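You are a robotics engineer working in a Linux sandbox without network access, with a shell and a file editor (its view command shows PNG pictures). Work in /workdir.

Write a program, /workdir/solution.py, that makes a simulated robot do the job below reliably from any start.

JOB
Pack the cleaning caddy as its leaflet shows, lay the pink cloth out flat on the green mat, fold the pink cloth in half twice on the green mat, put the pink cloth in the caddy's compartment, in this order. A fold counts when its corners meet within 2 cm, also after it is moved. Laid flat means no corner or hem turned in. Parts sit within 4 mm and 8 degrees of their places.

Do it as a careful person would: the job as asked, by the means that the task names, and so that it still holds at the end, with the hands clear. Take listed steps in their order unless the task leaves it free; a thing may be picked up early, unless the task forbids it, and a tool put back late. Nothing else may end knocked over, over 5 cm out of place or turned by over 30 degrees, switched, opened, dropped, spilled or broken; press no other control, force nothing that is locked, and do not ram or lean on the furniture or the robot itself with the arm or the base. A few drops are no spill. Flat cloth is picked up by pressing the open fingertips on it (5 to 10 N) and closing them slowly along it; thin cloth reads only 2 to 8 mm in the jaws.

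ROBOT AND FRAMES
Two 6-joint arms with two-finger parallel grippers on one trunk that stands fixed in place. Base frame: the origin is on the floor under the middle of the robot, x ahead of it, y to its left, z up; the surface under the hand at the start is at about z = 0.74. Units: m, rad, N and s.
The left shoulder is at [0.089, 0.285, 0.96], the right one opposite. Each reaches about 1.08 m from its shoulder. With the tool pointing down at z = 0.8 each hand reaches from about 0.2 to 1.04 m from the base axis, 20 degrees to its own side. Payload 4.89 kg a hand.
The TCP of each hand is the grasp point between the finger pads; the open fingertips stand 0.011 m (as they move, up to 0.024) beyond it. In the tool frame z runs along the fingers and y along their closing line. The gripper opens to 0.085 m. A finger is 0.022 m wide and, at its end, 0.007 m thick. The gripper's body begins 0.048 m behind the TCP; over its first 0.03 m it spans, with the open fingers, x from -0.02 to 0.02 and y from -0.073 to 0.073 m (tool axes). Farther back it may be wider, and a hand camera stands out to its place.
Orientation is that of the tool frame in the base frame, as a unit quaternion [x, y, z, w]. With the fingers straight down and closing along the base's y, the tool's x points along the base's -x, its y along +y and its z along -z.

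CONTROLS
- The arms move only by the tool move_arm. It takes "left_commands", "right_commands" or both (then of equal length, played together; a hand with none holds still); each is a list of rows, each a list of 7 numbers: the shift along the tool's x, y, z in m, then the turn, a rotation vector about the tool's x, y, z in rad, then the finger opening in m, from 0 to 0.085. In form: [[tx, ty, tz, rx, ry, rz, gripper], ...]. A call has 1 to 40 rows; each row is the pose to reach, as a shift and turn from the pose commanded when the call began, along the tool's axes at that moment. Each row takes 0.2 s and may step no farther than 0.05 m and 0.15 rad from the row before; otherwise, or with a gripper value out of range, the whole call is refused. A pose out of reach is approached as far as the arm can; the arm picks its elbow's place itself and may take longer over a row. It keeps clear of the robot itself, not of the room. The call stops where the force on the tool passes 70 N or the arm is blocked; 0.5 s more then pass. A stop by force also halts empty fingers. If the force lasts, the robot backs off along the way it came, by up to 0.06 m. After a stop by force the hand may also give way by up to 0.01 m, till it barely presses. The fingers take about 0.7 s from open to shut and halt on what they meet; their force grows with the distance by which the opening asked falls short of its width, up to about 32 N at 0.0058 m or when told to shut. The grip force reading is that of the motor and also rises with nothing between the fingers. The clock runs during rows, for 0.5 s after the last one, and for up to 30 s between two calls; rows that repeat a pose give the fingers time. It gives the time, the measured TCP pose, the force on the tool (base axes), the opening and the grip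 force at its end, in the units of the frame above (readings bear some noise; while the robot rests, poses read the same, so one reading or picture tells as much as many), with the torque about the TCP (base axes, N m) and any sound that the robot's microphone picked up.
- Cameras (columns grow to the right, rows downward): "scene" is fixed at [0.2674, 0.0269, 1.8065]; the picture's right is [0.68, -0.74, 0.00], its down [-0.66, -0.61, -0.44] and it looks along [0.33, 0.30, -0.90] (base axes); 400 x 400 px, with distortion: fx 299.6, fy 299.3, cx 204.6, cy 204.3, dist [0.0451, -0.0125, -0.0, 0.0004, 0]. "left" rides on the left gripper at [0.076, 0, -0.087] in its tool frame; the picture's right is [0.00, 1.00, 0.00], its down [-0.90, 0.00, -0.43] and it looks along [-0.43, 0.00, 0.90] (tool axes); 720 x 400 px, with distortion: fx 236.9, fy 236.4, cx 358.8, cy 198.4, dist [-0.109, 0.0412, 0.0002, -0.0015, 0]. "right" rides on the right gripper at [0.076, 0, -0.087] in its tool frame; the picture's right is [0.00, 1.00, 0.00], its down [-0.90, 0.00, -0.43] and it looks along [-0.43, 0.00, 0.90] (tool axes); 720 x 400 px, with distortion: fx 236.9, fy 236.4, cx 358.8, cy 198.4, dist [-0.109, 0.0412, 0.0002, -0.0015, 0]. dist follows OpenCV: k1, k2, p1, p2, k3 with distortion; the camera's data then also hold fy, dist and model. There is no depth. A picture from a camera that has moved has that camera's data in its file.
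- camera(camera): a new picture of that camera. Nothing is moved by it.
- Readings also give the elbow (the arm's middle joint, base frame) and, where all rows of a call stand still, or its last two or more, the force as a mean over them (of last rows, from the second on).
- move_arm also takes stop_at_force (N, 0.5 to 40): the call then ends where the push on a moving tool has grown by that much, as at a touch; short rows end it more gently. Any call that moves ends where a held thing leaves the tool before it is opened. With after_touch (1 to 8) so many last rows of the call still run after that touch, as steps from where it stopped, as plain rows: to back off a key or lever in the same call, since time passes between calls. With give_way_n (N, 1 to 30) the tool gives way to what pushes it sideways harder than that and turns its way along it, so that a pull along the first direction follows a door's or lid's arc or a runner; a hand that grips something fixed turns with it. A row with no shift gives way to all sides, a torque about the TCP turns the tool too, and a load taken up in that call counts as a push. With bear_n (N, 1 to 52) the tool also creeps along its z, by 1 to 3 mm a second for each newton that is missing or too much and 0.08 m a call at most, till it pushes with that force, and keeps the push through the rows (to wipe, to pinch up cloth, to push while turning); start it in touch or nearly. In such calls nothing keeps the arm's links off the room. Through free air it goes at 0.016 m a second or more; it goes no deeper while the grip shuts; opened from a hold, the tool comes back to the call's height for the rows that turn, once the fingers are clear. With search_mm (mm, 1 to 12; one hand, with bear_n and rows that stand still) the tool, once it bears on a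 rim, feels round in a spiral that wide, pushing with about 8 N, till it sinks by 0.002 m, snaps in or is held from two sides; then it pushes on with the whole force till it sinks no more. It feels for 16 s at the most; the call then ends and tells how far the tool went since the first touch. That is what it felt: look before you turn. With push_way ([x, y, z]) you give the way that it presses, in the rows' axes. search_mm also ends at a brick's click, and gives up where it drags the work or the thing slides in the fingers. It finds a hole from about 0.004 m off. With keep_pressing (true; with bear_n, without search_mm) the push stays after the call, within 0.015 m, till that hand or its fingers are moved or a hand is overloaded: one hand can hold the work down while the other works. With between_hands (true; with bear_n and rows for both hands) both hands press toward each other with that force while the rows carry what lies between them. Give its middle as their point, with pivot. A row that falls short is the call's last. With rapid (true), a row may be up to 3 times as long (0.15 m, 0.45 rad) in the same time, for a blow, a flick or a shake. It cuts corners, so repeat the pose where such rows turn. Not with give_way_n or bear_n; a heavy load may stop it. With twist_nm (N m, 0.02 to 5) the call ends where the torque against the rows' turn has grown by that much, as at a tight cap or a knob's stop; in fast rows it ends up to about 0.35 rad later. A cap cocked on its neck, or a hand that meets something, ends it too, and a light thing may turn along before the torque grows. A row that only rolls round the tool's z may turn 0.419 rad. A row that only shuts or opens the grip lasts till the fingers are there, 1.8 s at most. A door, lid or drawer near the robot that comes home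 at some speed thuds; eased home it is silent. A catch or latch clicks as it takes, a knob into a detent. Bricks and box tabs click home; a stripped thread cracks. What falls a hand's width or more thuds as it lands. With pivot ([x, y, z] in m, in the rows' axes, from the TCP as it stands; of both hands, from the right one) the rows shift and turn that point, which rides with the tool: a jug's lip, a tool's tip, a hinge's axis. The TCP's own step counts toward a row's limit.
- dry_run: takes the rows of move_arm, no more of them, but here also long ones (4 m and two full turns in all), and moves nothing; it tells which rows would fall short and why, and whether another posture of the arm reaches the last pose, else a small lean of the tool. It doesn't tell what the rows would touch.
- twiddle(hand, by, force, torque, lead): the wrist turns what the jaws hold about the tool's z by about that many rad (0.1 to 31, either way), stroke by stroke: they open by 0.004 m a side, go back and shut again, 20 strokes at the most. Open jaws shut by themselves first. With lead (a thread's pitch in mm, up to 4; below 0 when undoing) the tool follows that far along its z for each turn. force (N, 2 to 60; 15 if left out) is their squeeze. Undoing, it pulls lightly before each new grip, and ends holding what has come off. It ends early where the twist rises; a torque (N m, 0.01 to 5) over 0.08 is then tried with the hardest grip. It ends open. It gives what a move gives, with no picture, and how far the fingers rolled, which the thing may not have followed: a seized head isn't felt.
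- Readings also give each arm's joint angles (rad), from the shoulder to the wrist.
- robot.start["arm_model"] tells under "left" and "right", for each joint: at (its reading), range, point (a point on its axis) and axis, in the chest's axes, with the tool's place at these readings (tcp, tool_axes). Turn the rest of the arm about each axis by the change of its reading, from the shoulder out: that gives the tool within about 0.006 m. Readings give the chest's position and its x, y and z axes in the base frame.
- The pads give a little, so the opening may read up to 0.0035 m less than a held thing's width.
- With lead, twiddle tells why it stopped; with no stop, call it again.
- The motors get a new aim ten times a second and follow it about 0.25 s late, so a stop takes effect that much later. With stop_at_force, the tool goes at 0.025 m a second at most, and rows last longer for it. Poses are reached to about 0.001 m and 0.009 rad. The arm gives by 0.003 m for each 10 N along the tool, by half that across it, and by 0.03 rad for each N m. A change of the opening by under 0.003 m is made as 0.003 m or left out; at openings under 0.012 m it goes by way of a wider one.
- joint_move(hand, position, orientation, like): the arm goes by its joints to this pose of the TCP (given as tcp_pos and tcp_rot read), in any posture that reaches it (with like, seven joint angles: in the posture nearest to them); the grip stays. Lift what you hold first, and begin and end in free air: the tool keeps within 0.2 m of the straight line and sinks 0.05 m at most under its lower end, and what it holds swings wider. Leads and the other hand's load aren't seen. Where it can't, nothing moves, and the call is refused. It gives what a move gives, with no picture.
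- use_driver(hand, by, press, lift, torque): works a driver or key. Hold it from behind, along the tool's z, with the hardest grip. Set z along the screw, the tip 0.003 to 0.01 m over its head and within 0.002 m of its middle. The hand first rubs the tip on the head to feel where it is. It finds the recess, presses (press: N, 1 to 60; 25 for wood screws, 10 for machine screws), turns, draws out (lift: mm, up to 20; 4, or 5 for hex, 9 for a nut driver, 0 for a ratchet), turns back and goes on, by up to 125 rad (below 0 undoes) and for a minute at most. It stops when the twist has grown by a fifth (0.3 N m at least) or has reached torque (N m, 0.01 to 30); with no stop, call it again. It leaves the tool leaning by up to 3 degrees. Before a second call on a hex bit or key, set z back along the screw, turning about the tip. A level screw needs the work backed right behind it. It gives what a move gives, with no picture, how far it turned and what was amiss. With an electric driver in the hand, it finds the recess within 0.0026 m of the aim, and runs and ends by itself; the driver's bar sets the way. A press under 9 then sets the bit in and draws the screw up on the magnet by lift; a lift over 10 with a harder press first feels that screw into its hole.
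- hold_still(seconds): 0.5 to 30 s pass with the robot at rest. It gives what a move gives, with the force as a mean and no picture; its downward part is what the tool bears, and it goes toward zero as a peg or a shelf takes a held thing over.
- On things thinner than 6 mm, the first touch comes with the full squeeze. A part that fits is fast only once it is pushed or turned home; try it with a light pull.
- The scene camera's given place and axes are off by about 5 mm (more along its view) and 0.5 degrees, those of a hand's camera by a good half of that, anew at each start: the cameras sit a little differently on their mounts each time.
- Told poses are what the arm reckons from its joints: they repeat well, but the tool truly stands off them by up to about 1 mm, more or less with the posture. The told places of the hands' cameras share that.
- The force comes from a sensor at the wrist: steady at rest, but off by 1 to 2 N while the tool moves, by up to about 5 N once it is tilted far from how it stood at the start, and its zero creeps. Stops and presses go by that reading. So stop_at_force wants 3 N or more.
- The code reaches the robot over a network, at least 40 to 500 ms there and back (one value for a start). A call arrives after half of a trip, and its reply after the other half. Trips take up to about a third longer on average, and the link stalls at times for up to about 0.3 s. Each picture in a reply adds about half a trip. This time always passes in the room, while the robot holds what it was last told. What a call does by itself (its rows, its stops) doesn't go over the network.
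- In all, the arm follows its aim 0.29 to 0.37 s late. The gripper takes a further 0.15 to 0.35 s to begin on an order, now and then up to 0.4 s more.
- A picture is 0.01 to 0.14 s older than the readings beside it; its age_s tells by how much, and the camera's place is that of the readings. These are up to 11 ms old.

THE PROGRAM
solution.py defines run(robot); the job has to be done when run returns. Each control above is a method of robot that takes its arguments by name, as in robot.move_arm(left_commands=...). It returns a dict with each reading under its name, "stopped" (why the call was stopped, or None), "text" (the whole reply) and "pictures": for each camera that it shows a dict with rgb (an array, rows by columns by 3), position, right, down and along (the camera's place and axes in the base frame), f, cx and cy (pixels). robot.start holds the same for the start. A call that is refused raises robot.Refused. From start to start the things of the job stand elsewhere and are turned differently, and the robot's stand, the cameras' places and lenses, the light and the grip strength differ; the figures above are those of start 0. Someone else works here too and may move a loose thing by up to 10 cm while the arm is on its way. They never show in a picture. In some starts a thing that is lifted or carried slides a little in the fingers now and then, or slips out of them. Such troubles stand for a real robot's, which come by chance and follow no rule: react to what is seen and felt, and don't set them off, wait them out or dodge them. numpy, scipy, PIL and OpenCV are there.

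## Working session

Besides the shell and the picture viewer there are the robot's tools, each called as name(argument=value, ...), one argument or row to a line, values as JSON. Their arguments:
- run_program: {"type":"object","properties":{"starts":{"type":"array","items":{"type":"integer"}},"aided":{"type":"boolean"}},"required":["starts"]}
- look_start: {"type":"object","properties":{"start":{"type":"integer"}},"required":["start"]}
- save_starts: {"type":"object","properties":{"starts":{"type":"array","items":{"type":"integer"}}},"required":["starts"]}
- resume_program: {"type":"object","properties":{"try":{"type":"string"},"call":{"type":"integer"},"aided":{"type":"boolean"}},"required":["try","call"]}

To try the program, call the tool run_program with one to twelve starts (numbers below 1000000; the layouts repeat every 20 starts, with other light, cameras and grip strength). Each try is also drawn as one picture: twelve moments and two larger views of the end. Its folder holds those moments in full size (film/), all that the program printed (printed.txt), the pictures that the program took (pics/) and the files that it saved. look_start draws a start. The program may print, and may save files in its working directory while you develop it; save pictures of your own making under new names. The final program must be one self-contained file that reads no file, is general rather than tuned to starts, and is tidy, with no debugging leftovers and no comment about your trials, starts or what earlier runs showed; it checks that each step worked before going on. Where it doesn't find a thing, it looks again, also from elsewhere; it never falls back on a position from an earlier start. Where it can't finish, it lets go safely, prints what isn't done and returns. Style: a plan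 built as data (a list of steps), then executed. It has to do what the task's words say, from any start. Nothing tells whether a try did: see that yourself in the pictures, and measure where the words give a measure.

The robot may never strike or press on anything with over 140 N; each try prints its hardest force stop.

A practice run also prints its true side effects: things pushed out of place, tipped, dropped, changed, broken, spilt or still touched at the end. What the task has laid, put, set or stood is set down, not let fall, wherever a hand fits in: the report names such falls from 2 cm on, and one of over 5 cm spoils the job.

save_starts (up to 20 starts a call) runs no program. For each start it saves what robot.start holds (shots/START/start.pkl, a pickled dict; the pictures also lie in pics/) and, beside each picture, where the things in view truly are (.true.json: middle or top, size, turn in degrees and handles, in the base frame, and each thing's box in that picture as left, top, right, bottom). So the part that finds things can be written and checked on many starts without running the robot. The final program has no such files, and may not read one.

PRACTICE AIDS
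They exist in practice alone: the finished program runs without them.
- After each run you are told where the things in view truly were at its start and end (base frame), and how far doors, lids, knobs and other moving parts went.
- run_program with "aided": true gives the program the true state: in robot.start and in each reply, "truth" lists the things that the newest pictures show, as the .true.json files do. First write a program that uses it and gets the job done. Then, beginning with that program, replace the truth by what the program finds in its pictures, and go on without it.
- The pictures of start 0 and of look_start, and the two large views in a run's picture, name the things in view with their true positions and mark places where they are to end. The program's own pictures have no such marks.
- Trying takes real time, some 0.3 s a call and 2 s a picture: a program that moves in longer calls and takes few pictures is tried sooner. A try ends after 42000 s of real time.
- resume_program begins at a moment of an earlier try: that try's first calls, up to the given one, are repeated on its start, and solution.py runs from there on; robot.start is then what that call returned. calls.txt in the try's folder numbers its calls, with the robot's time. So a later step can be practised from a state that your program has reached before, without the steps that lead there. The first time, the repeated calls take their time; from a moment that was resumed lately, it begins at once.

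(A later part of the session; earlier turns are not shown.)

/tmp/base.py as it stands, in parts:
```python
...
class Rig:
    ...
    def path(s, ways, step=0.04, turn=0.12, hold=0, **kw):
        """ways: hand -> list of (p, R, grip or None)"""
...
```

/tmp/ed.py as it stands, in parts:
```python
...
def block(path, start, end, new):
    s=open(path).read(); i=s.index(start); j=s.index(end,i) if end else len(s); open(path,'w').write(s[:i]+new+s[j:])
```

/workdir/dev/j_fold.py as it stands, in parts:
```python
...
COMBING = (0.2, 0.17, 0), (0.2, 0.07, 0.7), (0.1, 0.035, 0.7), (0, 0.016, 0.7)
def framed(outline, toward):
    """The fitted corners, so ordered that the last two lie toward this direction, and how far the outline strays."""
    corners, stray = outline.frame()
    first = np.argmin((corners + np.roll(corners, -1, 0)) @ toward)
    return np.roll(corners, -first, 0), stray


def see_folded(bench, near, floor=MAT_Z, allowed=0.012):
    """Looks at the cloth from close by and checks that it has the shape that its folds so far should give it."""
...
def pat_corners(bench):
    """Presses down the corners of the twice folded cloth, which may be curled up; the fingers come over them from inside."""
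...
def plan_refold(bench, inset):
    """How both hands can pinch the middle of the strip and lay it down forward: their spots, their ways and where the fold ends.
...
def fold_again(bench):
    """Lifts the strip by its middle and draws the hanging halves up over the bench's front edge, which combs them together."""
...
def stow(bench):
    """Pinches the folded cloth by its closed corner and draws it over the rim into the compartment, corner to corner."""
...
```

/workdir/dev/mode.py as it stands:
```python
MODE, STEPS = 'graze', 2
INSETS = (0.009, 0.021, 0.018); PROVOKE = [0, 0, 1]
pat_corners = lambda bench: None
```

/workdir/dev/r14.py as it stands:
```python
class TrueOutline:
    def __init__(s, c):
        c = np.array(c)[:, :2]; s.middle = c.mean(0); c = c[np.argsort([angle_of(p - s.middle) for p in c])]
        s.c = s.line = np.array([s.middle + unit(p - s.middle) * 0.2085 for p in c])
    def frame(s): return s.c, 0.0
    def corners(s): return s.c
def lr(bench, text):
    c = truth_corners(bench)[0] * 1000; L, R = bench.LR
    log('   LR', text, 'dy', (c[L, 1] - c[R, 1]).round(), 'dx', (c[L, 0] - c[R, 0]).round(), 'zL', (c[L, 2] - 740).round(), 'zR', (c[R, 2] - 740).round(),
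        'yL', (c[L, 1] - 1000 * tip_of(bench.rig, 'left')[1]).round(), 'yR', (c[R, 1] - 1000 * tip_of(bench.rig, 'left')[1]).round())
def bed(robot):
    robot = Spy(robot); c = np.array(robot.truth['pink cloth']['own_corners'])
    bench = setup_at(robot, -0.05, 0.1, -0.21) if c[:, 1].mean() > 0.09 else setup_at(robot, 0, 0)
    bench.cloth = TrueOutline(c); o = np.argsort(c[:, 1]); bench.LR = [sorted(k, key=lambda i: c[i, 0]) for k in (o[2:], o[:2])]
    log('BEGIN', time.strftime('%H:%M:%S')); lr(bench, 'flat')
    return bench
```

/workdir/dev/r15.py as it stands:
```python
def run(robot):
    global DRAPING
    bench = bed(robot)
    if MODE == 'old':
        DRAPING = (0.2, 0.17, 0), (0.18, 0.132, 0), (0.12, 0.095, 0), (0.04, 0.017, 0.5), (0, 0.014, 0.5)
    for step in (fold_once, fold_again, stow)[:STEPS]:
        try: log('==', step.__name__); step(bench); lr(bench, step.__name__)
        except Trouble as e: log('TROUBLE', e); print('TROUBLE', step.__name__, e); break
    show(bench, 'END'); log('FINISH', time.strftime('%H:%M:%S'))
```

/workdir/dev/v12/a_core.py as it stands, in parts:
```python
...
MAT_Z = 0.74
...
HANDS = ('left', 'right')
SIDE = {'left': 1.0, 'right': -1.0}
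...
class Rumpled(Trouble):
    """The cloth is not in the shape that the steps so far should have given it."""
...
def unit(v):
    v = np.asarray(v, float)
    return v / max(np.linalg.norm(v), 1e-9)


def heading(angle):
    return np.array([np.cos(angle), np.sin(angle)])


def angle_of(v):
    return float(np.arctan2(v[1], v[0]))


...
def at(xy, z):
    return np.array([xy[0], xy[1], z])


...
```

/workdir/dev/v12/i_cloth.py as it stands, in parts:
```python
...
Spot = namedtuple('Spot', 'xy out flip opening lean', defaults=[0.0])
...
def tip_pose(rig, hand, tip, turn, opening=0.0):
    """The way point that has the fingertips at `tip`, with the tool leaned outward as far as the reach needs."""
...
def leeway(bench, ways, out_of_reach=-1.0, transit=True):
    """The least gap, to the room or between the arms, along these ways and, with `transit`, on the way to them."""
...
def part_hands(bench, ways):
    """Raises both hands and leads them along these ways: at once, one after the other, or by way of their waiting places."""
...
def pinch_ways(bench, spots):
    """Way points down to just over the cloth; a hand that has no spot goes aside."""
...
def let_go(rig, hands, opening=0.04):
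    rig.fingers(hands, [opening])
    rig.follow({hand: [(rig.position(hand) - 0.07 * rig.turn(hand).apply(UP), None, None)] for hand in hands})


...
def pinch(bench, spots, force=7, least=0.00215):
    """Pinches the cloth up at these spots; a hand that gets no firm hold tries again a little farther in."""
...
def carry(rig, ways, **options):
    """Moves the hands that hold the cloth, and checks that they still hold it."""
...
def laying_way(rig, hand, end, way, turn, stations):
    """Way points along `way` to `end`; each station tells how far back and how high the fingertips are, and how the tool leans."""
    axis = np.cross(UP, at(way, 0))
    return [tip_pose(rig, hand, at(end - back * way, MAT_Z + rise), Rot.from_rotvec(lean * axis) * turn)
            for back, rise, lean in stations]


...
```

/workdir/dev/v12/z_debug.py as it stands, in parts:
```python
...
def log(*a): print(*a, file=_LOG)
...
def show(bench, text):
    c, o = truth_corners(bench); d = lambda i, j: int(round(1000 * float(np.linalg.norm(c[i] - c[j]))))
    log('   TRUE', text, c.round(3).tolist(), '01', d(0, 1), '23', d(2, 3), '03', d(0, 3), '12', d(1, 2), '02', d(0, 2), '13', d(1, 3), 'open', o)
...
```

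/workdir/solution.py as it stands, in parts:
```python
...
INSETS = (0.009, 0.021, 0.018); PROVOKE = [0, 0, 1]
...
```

```bash
cd /workdir; d=$(ls -d runs/* | tail -1); grep -h "BEGIN\|FINISH\|LR" $d/log.txt; sed -n '/== fold_again/,$p' $d/log.txt | cut -c1-220
```

```text
BEGIN 14:57:21
   LR flat dy [291. 292.] dx [-4. -3.] zL [1. 6.] zR [2. 3.] yL [153. 154.] yR [-138. -138.]
   LR fold_once dy [4. 7.] dx [-2. -2.] zL [1. 8.] zR [ 3. 13.] yL [-2.  0.] yR [-6. -7.]
FINISH 15:12:56
== fold_again
   drapes 0.00995847190739729
   part [0.035]
#9 t=749.6 l[0.5368, 0.1901, 0.8622] F[-0.1, -0.9, 1.0] w0.0453 r[0.539, 0.0531, 0.8627] F[-0.2, 0.3, 0.9] w0.0453  (9s)
#10 t=751.2 l[0.568, 0.1905, 0.7688] F[-0.4, -0.6, 0.9] w0.0453 r[0.5685, 0.0564, 0.7702] F[0.1, 0.4, 1.1] w0.0453  (4s)
#11 t=759.4 l[0.569, 0.1898, 0.7658] F[-1.2, -1.1, 13.3] M[-0.07, -0.01, -0.01] w0.0051 r[0.5699, 0.0585, 0.7664] F[0.0, -0.4, 12.2] M[-0.09, -0.06, -0.01] w0.0048 bear_n=12  (98s)
   PINCH left try 0 open 0.045 w 0.0051 corner 1 178mm
   PINCH right try 0 open 0.045 w 0.0048 corner 1 129mm
   TRUE pinched [[0.437, 0.063, 0.741], [0.699, 0.067, 0.749], [0.701, 0.059, 0.753], [0.439, 0.06, 0.743]] 01 262 23 262 03 4 12 9 02 264 13 260 open 0.45
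#12 t=761.2 l[0.568, 0.1905, 0.8016] F[-0.4, -0.4, -0.1] w0.0048 r[0.5684, 0.0582, 0.8004] F[-0.3, 0.5, 0.4] w0.0048  (30s)
   TRUE tried [[0.447, 0.06, 0.741], [0.687, 0.064, 0.749], [0.689, 0.057, 0.753], [0.45, 0.056, 0.743]] 01 240 23 239 03 5 12 8 02 242 13 237 open 0.41
#13 t=762.5 l[0.5688, 0.1896, 0.7685] F[0.6, -0.8, 1.0] w0.0048 r[0.5708, 0.0598, 0.7751] F[-1.7, 2.4, 12.0] w0.0045  (31s)
#14 t=771.5 l[0.5691, 0.1896, 0.7614] F[-0.4, 0.0, 1.9] M[-0.02, -0.07, 0.01] w0.0600 r[0.5699, 0.0607, 0.7627] F[0.0, 0.7, 1.7] M[-0.13, -0.04, 0.0] w0.0600 bear_n=5  (113s)
#15 t=772.9 l[0.5692, 0.1896, 0.7863] F[-0.1, -0.8, 0.2] w0.0600 r[0.57, 0.0604, 0.7869] F[-0.3, 0.3, 0.6] w0.0600  (13s)
   part [0.06]
#16 t=777.2 l[0.568, 0.0658, 0.9233] F[-0.1, -0.1, 0.0] w0.0849 r[0.3646, -0.209, 1.0608] F[0.3, 0.6, 0.5] w0.0849  (15s)
#17 pic left
   TRUE seen 2 [[0.425, 0.059, 0.741], [0.708, 0.059, 0.748], [0.71, 0.051, 0.753], [0.427, 0.056, 0.743]] 01 283 23 283 03 4 12 10 02 285 13 281 open 0.51
   folded? sides [0.1482 0.2938 0.1513 0.3035] stray 0.0044
   drapes 0.00995847190739729
   part [0.021]
#18 t=781.5 l[0.5395, 0.1877, 0.8613] F[0.2, 0.1, 0.3] w0.0447 r[0.5373, 0.0685, 0.8637] F[-0.8, 0.4, 0.9] w0.0447  (12s)
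#19 t=783.3 l[0.5686, 0.1876, 0.7685] F[0.3, -0.1, 0.6] w0.0447 r[0.568, 0.0671, 0.7701] F[-0.6, 0.5, 1.2] w0.0447  (8s)
#20 t=791.9 l[0.5694, 0.1873, 0.7658] F[-0.4, -0.7, 10.8] M[-0.02, -0.08, 0.0] w0.0063 r[0.5686, 0.0704, 0.7686] F[-0.9, 0.8, 12.2] M[-0.15, 0.01, -0.02] w0.0081 bear_n=12  (154s)
   PINCH left try 0 open 0.045 w 0.0063 corner 3 177mm
   PINCH right try 0 open 0.045 w 0.0081 corner 3 119mm
   TRUE pinched [[0.442, 0.059, 0.741], [0.692, 0.055, 0.748], [0.692, 0.047, 0.752], [0.452, 0.054, 0.743]] 01 250 23 240 03 11 12 9 02 251 13 240 open 0.45
#21 t=793.6 l[0.5686, 0.1873, 0.8012] F[-0.4, -0.4, 0.2] w0.0063 r[0.5677, 0.0697, 0.8021] F[-0.2, 0.4, 0.5] w0.0072  (31s)
   TRUE tried [[0.458, 0.05, 0.741], [0.686, 0.06, 0.749], [0.686, 0.052, 0.753], [0.465, 0.047, 0.743]] 01 228 23 221 03 8 12 9 02 228 13 221 open 0.42
#22 t=795.7 l[0.5684, 0.1873, 0.9343] F[-0.3, -0.9, 0.7] w0.0063 r[0.5689, 0.0669, 0.9335] F[-0.3, 1.0, 0.5] w0.0072  (32s)
   TRUE lifted [[0.564, 0.058, 0.777], [0.577, 0.065, 0.777], [0.579, 0.062, 0.777], [0.546, 0.046, 0.799]] 01 15 23 43 03 31 12 4 02 16 13 42 open 0.09
#23 t=800.3 l[0.3715, 0.1854, 0.8278] F[0.6, -0.1, 0.6] w0.0036 r[0.3717, 0.0683, 0.8278] F[-0.3, 2.9, 1.4] w0.0072  (73s)
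   TRUE hang [[0.342, 0.063, 0.676], [0.354, 0.065, 0.676], [0.356, 0.06, 0.675], [0.332, 0.051, 0.704]] 01 12 23 39 03 32 12 5 02 14 13 38 open 0.08
#24 t=803.3 l[0.5716, 0.1867, 0.7749] F[-0.7, -0.1, 0.1] w0.0036 r[0.5712, 0.0675, 0.773] F[-0.9, 3.1, 1.7] w0.0072  (59s)
   TRUE laid [[0.426, 0.063, 0.751], [0.425, 0.068, 0.743], [0.425, 0.062, 0.741], [0.448, 0.052, 0.75]] 01 9 23 27 03 25 12 6 02 10 13 29 open 0.24
#25 t=804.7 l[0.5715, 0.1867, 0.775] F[-0.7, 0.7, 0.1] w0.0243 r[0.5711, 0.0676, 0.773] F[-0.7, 2.7, 1.5] w0.0252  (22s)
#26 t=806.7 l[0.6165, 0.1863, 0.8289] F[-0.2, -0.2, 0.1] w0.0243 r[0.6145, 0.0516, 0.8247] F[-0.7, 2.8, 1.5] w0.0252  (14s)
   part [0.074]
#27 t=811.4 l[0.559, 0.1302, 0.923] F[0.7, 0.2, 0.1] w0.0852 r[0.3659, -0.2119, 1.0579] F[0.1, 0.3, 0.1] w0.0852  (14s)
#28 pic left
   TRUE seen 3 [[0.425, 0.063, 0.751], [0.425, 0.068, 0.743], [0.425, 0.062, 0.741], [0.447, 0.052, 0.75]] 01 9 23 26 03 25 12 6 02 10 13 28 open 0.26
   folded? sides [0.1607 0.1525 0.1423 0.156 ] stray 0.0124
TROUBLE the fold is not neat
   TRUE END [[0.425, 0.063, 0.751], [0.425, 0.068, 0.743], [0.425, 0.062, 0.741], [0.447, 0.052, 0.75]] 01 9 23 26 03 25 12 6 02 10 13 28 open 0.26
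FINISH 15:12:56
```

```bash
cd /workdir; python3 - <<'E'
import sys; sys.path.insert(0,'dev')
from ed import sub, block
p='dev/j_fold.py'
block(p,'def plan_refold(bench, inset):','def stow(bench):','''def fold_again(bench):
    """Lifts the strip by its middle and draws the hanging halves up over the bench's front edge, which combs them together.

    On the open side the fingers lean onto the hems, so that the lower ply comes along.
    """
    rig, way, ways = bench.rig, heading(0), {}
    corners, _ = framed(bench.cloth, way)
    closed, opened = (corners[0] + corners[3]) / 2, (corners[1] + corners[2]) / 2
    across = unit(closed - opened)
    spots = {'left': Spot(closed - 0.014 * across, across, np.pi, 0.055), 'right': Spot(opened + 0.015 * across, -across, np.pi, 0.055, 0.25)}
    half, middle = np.linalg.norm(spots['left'].xy - spots['right'].xy) / 2 - 0.001, (spots['left'].xy + spots['right'].xy) / 2
    end, square = np.array([bench.zone.front + 0.15, middle[1]]), Rot.from_euler('z', np.pi / 2 - angle_of(across))
    for hand, spot in spots.items():
        ways[hand] = [tip_pose(rig, hand, at(middle + [0, SIDE[hand] * half], MAT_Z + 0.17), square * spot.turn)]
        ways[hand] += laying_way(rig, hand, end + [0, SIDE[hand] * half], way, square * spot.turn, COMBING)
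    approach = pinch_ways(bench, spots)
    gap = leeway(bench, {hand: approach[hand] + ways[hand] for hand in HANDS}, transit=False)
    log('   drapes', gap)
    if gap < -0.01:
        raise Rumpled('the middle of the strip is out of reach')
    bench.folds = 2
    part_hands(bench, {hand: approach[hand][:1] for hand in HANDS})
    pinch(bench, spots, 12)
    show(bench, 'pinched')
    carry(rig, {hand: ways[hand][:1] for hand in HANDS}, step=0.025)
    show(bench, 'lifted')
    carry(rig, {hand: ways[hand][1:3] for hand in HANDS}, step=0.03, rest=2)
    show(bench, 'hang')
    carry(rig, {hand: ways[hand][3:] for hand in HANDS}, step=0.025, rest=1)
    show(bench, 'laid')
    let_go(rig, HANDS, 0.025)
    see_folded(bench, end - 0.06 * way)
    pat_corners(bench)


''')
E
printf "MODE, STEPS = 'graze', 2\npat_corners = lambda bench: None\n" > dev/mode.py; bash dev/mk.sh h_outline.py i_cloth.py j_fold.py k_plan.py z_debug.py r14.py mode.py r15.py
```

```text
(no output)
```

resume_program(
  try="049_start609",
  call=289,
  aided=true,
)

```text
start 609: the program ran to its end; ended at 778 s after 18 calls; force stops 0; side effects: none; picture: runs/054_start609/film.png
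truly, at the start (base frame, m): alcohol bottle middle [0.485, 0.375, 0.789], turned -51.0 degrees; contact cleaner can middle [0.429, 0.465, 0.792], turned 169.0 degrees; swab tube middle [0.512, 0.679, 0.785], turned -27.0 degrees; flux pen middle [0.483, 0.489, 0.799], turned -90.0 degrees; grease pot middle [0.492, 0.178, 0.765], turned 18.0 degrees; solder tube middle [0.594, 0.229, 0.783], turned 138.0 degrees; pink cloth middle [0.726, 0.088, 0.758], its own corners [[0.699, 0.069, 0.741], [0.664, 0.127, 0.769], [0.653, 0.105, 0.769], [0.847, 0.0, 0.743]], 25% lying open; green mat top [0.748, 0.088, 0.74], turned 90.0 degrees; caddy's compartment top [0.66, 0.473, 0.745], turned 90.0 degrees; direction contact pad middle [0.473, -0.15, 0.75], turned -90.0 degrees; cleaning caddy middle [0.66, 0.535, 0.755], turned -90.0 degrees; button contact pad middle [0.473, -0.225, 0.75], turned -90.0 degrees; front shell middle [0.563, -0.215, 0.752], turned -90.0 degrees; direction key middle [0.663, -0.165, 0.747], turned -90.0 degrees; menu key middle [0.723, -0.115, 0.747], turned -90.0 degrees; menu key middle [0.723, -0.165, 0.747], turned -90.0 degrees
truly, at the end (base frame, m): alcohol bottle middle [0.727, 0.664, 0.794], turned -51.0 degrees; contact cleaner can middle [0.725, 0.607, 0.797], turned 170.0 degrees; swab tube middle [0.661, 0.664, 0.79], turned -26.0 degrees; flux pen middle [0.66, 0.607, 0.804], turned -89.0 degrees; grease pot middle [0.595, 0.665, 0.77], turned 19.0 degrees; solder tube middle [0.595, 0.606, 0.788], turned 138.0 degrees; pink cloth middle [0.496, 0.143, 0.745], its own corners [[0.401, 0.116, 0.75], [0.4, 0.115, 0.741], [0.429, 0.064, 0.741], [0.438, 0.065, 0.744]], 30% lying open; green mat top [0.748, 0.088, 0.74], turned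 90.0 degrees; caddy's compartment top [0.66, 0.473, 0.745], turned 90.0 degrees; button contact pad middle [0.473, -0.225, 0.75], turned -90.0 degrees; direction contact pad middle [0.473, -0.15, 0.75], turned -90.0 degrees; menu contact pad middle [0.473, -0.295, 0.75], turned -90.0 degrees; menu key middle [0.723, -0.115, 0.747], turned -90.0 degrees; direction key middle [0.663, -0.165, 0.747], turned -90.0 degrees; front shell middle [0.563, -0.215, 0.752], turned -90.0 degrees; menu key middle [0.723, -0.165, 0.747], turned -90.0 degrees
TROUBLE fold_again the fold is not neat
```

```bash
cd /workdir; d=$(ls -d runs/* | tail -1); grep -h "BEGIN\|FINISH\|LR" $d/log.txt; sed -n '/== fold_again/,$p' $d/log.txt | cut -c1-220
```

```text
BEGIN 15:14:49
   LR flat dy [291. 292.] dx [-4. -3.] zL [1. 6.] zR [2. 3.] yL [153. 154.] yR [-138. -138.]
   LR fold_once dy [4. 8.] dx [-2. -2.] zL [1. 8.] zR [ 3. 13.] yL [-2.  2.] yR [-6. -6.]
FINISH 15:24:49
== fold_again
   drapes 0.0099584719073974
   part [0.029]
#9 t=749.8 l[0.5381, 0.1912, 0.8608] F[-0.3, -1.0, 0.6] w0.0552 r[0.5412, 0.0607, 0.8613] F[-0.2, 0.5, 0.8] w0.0552  (12s)
#10 t=751.5 l[0.5686, 0.1927, 0.7661] F[0.4, -0.1, 0.9] w0.0552 r[0.5694, 0.0626, 0.7686] F[-0.1, 0.5, 0.8] w0.0552  (6s)
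#11 t=759.9 l[0.5692, 0.1917, 0.7663] F[-1.6, -0.9, 12.1] M[-0.03, -0.05, 0.01] w0.0075 r[0.5697, 0.0657, 0.7681] F[-0.5, 1.9, 13.0] M[-0.13, -0.03, -0.02] w0.0108 bear_n=12  (142s)
   PINCH left try 0 open 0.055 w 0.0075 corner 1 177mm
   PINCH right try 0 open 0.055 w 0.0108 corner 3 121mm
   TRUE pinched [[0.446, 0.064, 0.741], [0.695, 0.067, 0.749], [0.697, 0.059, 0.753], [0.449, 0.061, 0.743]] 01 249 23 248 03 5 12 9 02 251 13 246 open 0.43
#12 t=762.1 l[0.5695, 0.19, 0.9304] F[-0.3, -3.6, -0.3] w0.0048 r[0.5688, 0.0617, 0.9271] F[0.1, 3.1, 0.1] w0.0108  (25s)
   TRUE lifted [[0.56, 0.119, 0.75], [0.572, 0.119, 0.753], [0.581, 0.072, 0.773], [0.566, 0.067, 0.782]] 01 12 23 18 03 61 12 52 02 56 13 60 open 0.08
#13 t=766.0 l[0.3716, 0.1911, 0.8284] F[0.6, -2.7, -0.7] w0.0048 r[0.3718, 0.0628, 0.829] F[-0.6, 6.3, 1.0] w0.0108  (49s)
   TRUE hang [[0.342, 0.127, 0.652], [0.356, 0.124, 0.653], [0.355, 0.072, 0.676], [0.345, 0.067, 0.692]] 01 14 23 20 03 72 12 57 02 61 13 70 open 0.09
#14 t=769.0 l[0.572, 0.1914, 0.7734] F[-0.4, -3.5, 0.2] w0.0048 r[0.5713, 0.0631, 0.7733] F[-0.8, 6.2, 1.3] w0.0108  (40s)
   TRUE laid [[0.4, 0.117, 0.75], [0.4, 0.115, 0.741], [0.428, 0.064, 0.741], [0.437, 0.065, 0.744]] 01 9 23 10 03 64 12 58 02 61 13 62 open 0.28
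#15 t=770.6 l[0.5717, 0.1918, 0.7737] F[-0.3, -0.5, 0.0] w0.0249 r[0.5708, 0.0623, 0.7733] F[-0.6, 2.8, 1.6] w0.0249  (18s)
#16 t=772.0 l[0.617, 0.1916, 0.8269] F[0.2, -0.1, 0.1] w0.0249 r[0.6144, 0.0462, 0.8248] F[-0.6, 2.9, 1.1] w0.0249  (11s)
   part [0.073]
#17 t=777.5 l[0.5587, 0.1296, 0.9225] F[0.2, -0.2, 0.4] w0.0852 r[0.3656, -0.2092, 1.0595] F[0.3, 0.5, 0.4] w0.0852  (16s)
#18 pic left
   TRUE seen 2 [[0.401, 0.116, 0.75], [0.4, 0.115, 0.741], [0.429, 0.064, 0.741], [0.438, 0.065, 0.744]] 01 9 23 10 03 63 12 59 02 60 13 63 open 0.3
   folded? sides [0.1713 0.1882 0.1436 0.1489] stray 0.0407
TROUBLE the fold is not neat
   TRUE END [[0.401, 0.116, 0.75], [0.4, 0.115, 0.741], [0.429, 0.064, 0.741], [0.438, 0.065, 0.744]] 01 9 23 10 03 63 12 59 02 60 13 63 open 0.3
FINISH 15:24:49
```

```bash
cd /workdir; sed -i 's/across, np.pi, 0.055)/across, np.pi, 0.045)/; s/np.pi, 0.055, 0.25)/np.pi, 0.045, 0.25)/' dev/j_fold.py; grep -n "Spot(closed" dev/j_fold.py; bash dev/mk.sh h_outline.py i_cloth.py j_fold.py k_plan.py z_debug.py; grep -c "PROVOKE\|INSETS" solution.py; timeout 550 python3 dev/t30.py 2>&1 | tail -12 | cut -c1-200
```

```text
92:    spots = {'left': Spot(closed - 0.014 * across, across, np.pi, 0.045), 'right': Spot(opened + 0.015 * across, -across, np.pi, 0.045, 0.25)}
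0
Traceback (most recent call last):
  File "/workdir/dev/t30.py", line 5, in <module>
    rng=np.random.default_rng(int(sys.argv[1])); out=[]
                                  ~~~~~~~~^^^
IndexError: list index out of range
```

```bash
cd /workdir; cat dev/t30.py | cut -c1-200; timeout 150 python3 -u dev/t30.py 1 2>&1 | tail -12 | cut -c1-200
```

```text
import sys; sys.path.insert(0,'/workdir/dev')
import t15; from t15 import *
t15.log=lambda *a: out.append(' '.join(map(str,a)).strip())
t15.note_lifted=lambda *a: None
rng=np.random.default_rng(int(sys.argv[1])); out=[]
L=[(0,0),(-.05,-.05),(0,.05),(.1,.1),(.1,.05),(.05,.05),(-.05,.1),(-.1,-.05),(0,-.05),(-.1,.1),(-.05,0),(-.1,.05)]
def make(ox,oy,k):
    bench=setup_at(Fake([0.5,0.3,1.1]),ox,oy)
    for it in ITEMS[k:]: del bench.room.things[it.name]
    return bench
if sys.argv[2]=='rest':
    for ox,oy in L:
        row=[]
        for k,item in enumerate(ITEMS):
            bench=make(ox,oy,k); bench.room.things[item.name]=resting_places(bench,item)[int(sys.argv[1])]; g=choose_grasp(bench,item,bench.seat_of(item),0.0)
            row.append('-' if g is None else '%.2f/%d'%(np.arccos(-g.turn.apply(UP)[2]),1000*room_for(bench.rig,bench.room,'left',Held.tcp_for(type('H',(),dict(foot=g.turn.inv().apply(bench.room.thing
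        print(ox,oy,row)
    sys.exit()
for n in range(int(sys.argv[2])):
    ox,oy=L[rng.integers(12)]; k=rng.integers(6); item=ITEMS[k]; bench=make(ox,oy,k); out.clear()
    while True:
        axis=at(heading(rng.uniform(-np.pi,np.pi)),0); xy=np.array([rng.uniform(0.48,0.81)+ox,rng.uniform(0.2,0.63)+oy])
        for z in (MAT_Z,Caddy.FLOOR_Z,Caddy.RIM_Z):
            pts=at(xy,z+item.radius)+np.linspace(-.5,.5,7)[:,None]*item.height*axis
            ok=bench.room.clearance(pts[None],np.full(7,item.radius))[0]>-0.0005
            if z==Caddy.FLOOR_Z: ok&=np.abs(bench.caddy.own(xy)-Caddy.COMPARTMENT).max()<0.1
            if z==MAT_Z: ok&=(np.abs(bench.caddy.own(xy))-Caddy.HALF).max()>0
            if z==Caddy.RIM_Z: ok&=abs(bench.caddy.own(xy)[0])<0.1 and 0.04<bench.caddy.own(xy)[1]<0.16
            if ok: break
        if ok: break
    shape=shape_of(item,pts[0],axis)
    if n%10==9: shape=shape_of(item,at((0.53+ox,xy[1]),MAT_Z+item.height),-UP); z=0
    bench.room.things[item.name]=shape; t=time.time()
    peeks=sum(room_for(bench.rig,bench.room,'left',at(shape.middle[:2]+s,zz),down(y,p),OPEN).min()>-0.002 for s,zz,y,p in PEEKS)
    d=choose_grasp(bench,item,bench.seat_of(item),-0.002); g=d or next(filter(None,(choose_grasp(bench,item,q,-0.002) for q in resting_places(bench,item))),None)
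    try:
        if g:
            travel(bench.rig,bench.room,'left',g.position+g.rise,g.turn,g.opening); bench.rig.go('left',g.position,g.turn)
            if d:
                held=take(bench,item,g); travel(bench.rig,bench.room,'left',held.tcp_for(bench.caddy.place(item.well),MAT_Z+0.14,g.end_turn),g.end_turn,load=held.balls)
            else: lay_ready(bench,item,g)
        else: rake(bench,item)
        bench.look=lambda: 1
        if not any(bench.views(bench.corner,LOOKOUTS)): out.append('NO LOOKOUT')
    except Trouble as e: out.append('TROUBLE %s'%e)
    print((ox,oy),item.name[:7],(shape.middle[:2]-[ox,oy]).round(2),z,'h%.1f'%angle_of(axis),'peeks',peeks,'direct' if d else 'relay' if g else 'rake',*out,'%.0fs'%(time.time()-t))
Traceback (most recent call last):
  File "/workdir/dev/t30.py", line 11, in <module>
    if sys.argv[2]=='rest':
       ~~~~~~~~^^^
IndexError: list index out of range
```

```bash
cd /workdir; (timeout 170 python3 -u dev/t30.py 1 30 > /tmp/a1.txt 2>&1 &) ; timeout 170 python3 -u dev/t30.py 2 30 > /tmp/a2.txt 2>&1; sleep 1; cat /tmp/a1.txt /tmp/a2.txt | cut -c1-150
```

```text
(0.05, 0.05) flux pe [0.53 0.61] 0.74 h2.8 peeks 5 rake RAKE 0.015 0.0175 [-0.31 -0.95  0.  ] 14s
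(0, 0.05) contact [0.49 0.52] 0.74 h0.3 peeks 6 relay 6s
(-0.05, 0) flux pe [0.52 0.37] 0.74 h-0.3 peeks 9 direct 2s
(-0.05, 0) contact [0.69 0.53] 0.77 h-2.4 peeks 7 direct 2s
(0.1, 0.05) flux pe [0.49 0.43] 0.74 h2.6 peeks 9 direct 2s
(-0.05, 0) swab tu [0.69 0.57] 0.77 h-2.7 peeks 7 rake RAKE 0.022 0.025 [ 0.38 -0.92  0.  ] 14s
(0, 0.05) flux pe [0.57 0.29] 0.74 h2.1 peeks 10 direct 2s
(0, -0.05) flux pe [0.49 0.49] 0.74 h0.6 peeks 8 relay 6s
(0.05, 0.05) solder  [0.5  0.55] 0.74 h2.1 peeks 7 relay 5s
(0.05, 0.05) alcohol [0.53 0.2 ] 0 h-2.0 peeks 10 relay 4s
(-0.1, -0.05) contact [0.51 0.47] 0.74 h-0.5 peeks 5 direct 2s
(-0.1, 0.1) swab tu [0.7  0.39] 0.745 h1.4 peeks 10 relay 6s
(-0.05, 0) solder  [0.75 0.35] 0.745 h0.8 peeks 10 direct 2s
(-0.1, 0.05) flux pe [0.5  0.31] 0.74 h-1.5 peeks 8 direct 2s
(-0.1, 0.05) grease  [0.52 0.36] 0.74 h1.2 peeks 6 direct 1s
(0, 0) swab tu [0.72 0.36] 0.745 h2.1 peeks 9 direct 2s
(0.1, 0.1) swab tu [0.52 0.29] 0.74 h-0.8 peeks 10 direct 2s
(0.1, 0.05) contact [0.52 0.52] 0.74 h2.2 peeks 8 relay 5s
(0, -0.05) contact [0.73 0.35] 0.745 h3.1 peeks 9 direct 2s
(-0.05, 0) flux pe [0.53 0.62] 0 h-3.0 peeks 2 relay 3s
(-0.1, 0.1) contact [0.49 0.33] 0.74 h2.5 peeks 6 relay 4s
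(0.05, 0.05) solder  [0.69 0.36] 0.745 h1.9 peeks 10 direct 2s
(-0.1, 0.05) grease  [0.52 0.3 ] 0.74 h-0.1 peeks 9 direct 1s
(-0.05, -0.05) flux pe [0.57 0.26] 0.74 h1.4 peeks 10 direct 2s
(0, 0) alcohol [0.54 0.43] 0.74 h-2.0 peeks 9 direct 1s
(0.1, 0.1) swab tu [0.52 0.35] 0.74 h-3.0 peeks 10 direct 2s
(-0.05, -0.05) alcohol [0.51 0.52] 0.74 h-1.3 peeks 5 direct 1s
(-0.05, 0.1) flux pe [0.49 0.38] 0.74 h0.7 peeks 6 direct 2s
(0, -0.05) grease  [0.61 0.21] 0.74 h-2.2 peeks 10 direct 1s
(0.1, 0.05) alcohol [0.53 0.21] 0 h2.4 peeks 10 relay 4s
(-0.05, 0) contact [0.53 0.39] 0.74 h0.4 peeks 8 direct 2s
(0, -0.05) grease  [0.65 0.58] 0.77 h-1.0 peeks 5 rake RAKE 0.026 0.031 [-0.82 -0.57  0.  ] 12s
(-0.05, 0) grease  [0.52 0.24] 0.74 h1.2 peeks 10 direct 1s
(-0.1, 0.05) contact [0.7  0.57] 0.77 h2.4 peeks 7 rake RAKE 0.027 0.028 [-0.66 -0.75  0.  ] 14s
(-0.1, -0.05) flux pe [0.75 0.41] 0.745 h0.7 peeks 9 relay 6s
(-0.05, -0.05) grease  [0.49 0.5 ] 0.74 h-2.5 peeks 4 rake RAKE 0.03 0.031 [ 0.59 -0.81  0.  ] 12s
(-0.05, 0.1) swab tu [0.76 0.37] 0.745 h2.5 peeks 10 direct 2s
(0, -0.05) solder  [0.73 0.38] 0.745 h0.6 peeks 9 direct 2s
(0.1, 0.05) contact [0.54 0.46] 0.74 h-2.1 peeks 9 direct 2s
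(-0.05, -0.05) alcohol [0.53 0.24] 0 h-3.0 peeks 10 relay 5s
(0.1, 0.1) swab tu [0.68 0.42] 0.745 h-0.1 peeks 9 direct 2s
(0.05, 0.05) solder  [0.66 0.22] 0.74 h1.2 peeks 10 direct 2s
(-0.1, 0.1) contact [0.74 0.21] 0.74 h2.7 peeks 10 direct 2s
(0, 0) contact [0.75 0.25] 0.74 h-3.1 peeks 10 rake RAKE 0.019 0.021 [ 0.06 -1.    0.  ] 14s
(-0.1, 0.1) alcohol [0.48 0.26] 0.74 h0.1 peeks 7 direct 1s
(-0.1, 0.05) contact [0.5  0.28] 0.74 h1.7 peeks 9 direct 2s
(-0.05, -0.05) swab tu [0.51 0.31] 0.74 h0.7 peeks 10 direct 2s
(0, 0) flux pe [0.63 0.55] 0.77 h-0.7 peeks 7 direct 2s
(-0.05, 0) grease  [0.74 0.37] 0.745 h0.3 peeks 9 relay 5s
(-0.1, 0.1) solder  [0.53 0.59] 0 h-2.5 peeks 4 relay 2s
(-0.1, 0.1) grease  [0.57 0.4 ] 0.74 h-1.9 peeks 6 direct 1s
(-0.05, 0.1) grease  [0.69 0.35] 0.745 h-1.6 peeks 10 direct 1s
(0.1, 0.05) grease  [0.53 0.37] 0.74 h-1.6 peeks 10 direct 1s
(0.1, 0.05) flux pe [0.53 0.42] 0.74 h2.8 peeks 9 direct 2s
(-0.1, 0.1) grease  [0.52 0.28] 0.74 h2.4 peeks 7 relay 5s
(0, 0.05) alcohol [0.8  0.21] 0.74 h2.1 peeks 10 direct 1s
(0, -0.05) grease  [0.56 0.23] 0.74 h1.3 peeks 10 direct 1s
(-0.05, -0.05) grease  [0.71 0.32] 0.745 h-2.9 peeks 10 direct 1s
(0, 0.05) swab tu [0.54 0.4 ] 0.74 h-0.9 peeks 9 direct 2s
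(0.05, 0.05) contact [0.53 0.21] 0 h1.5 peeks 10 relay 3s
```

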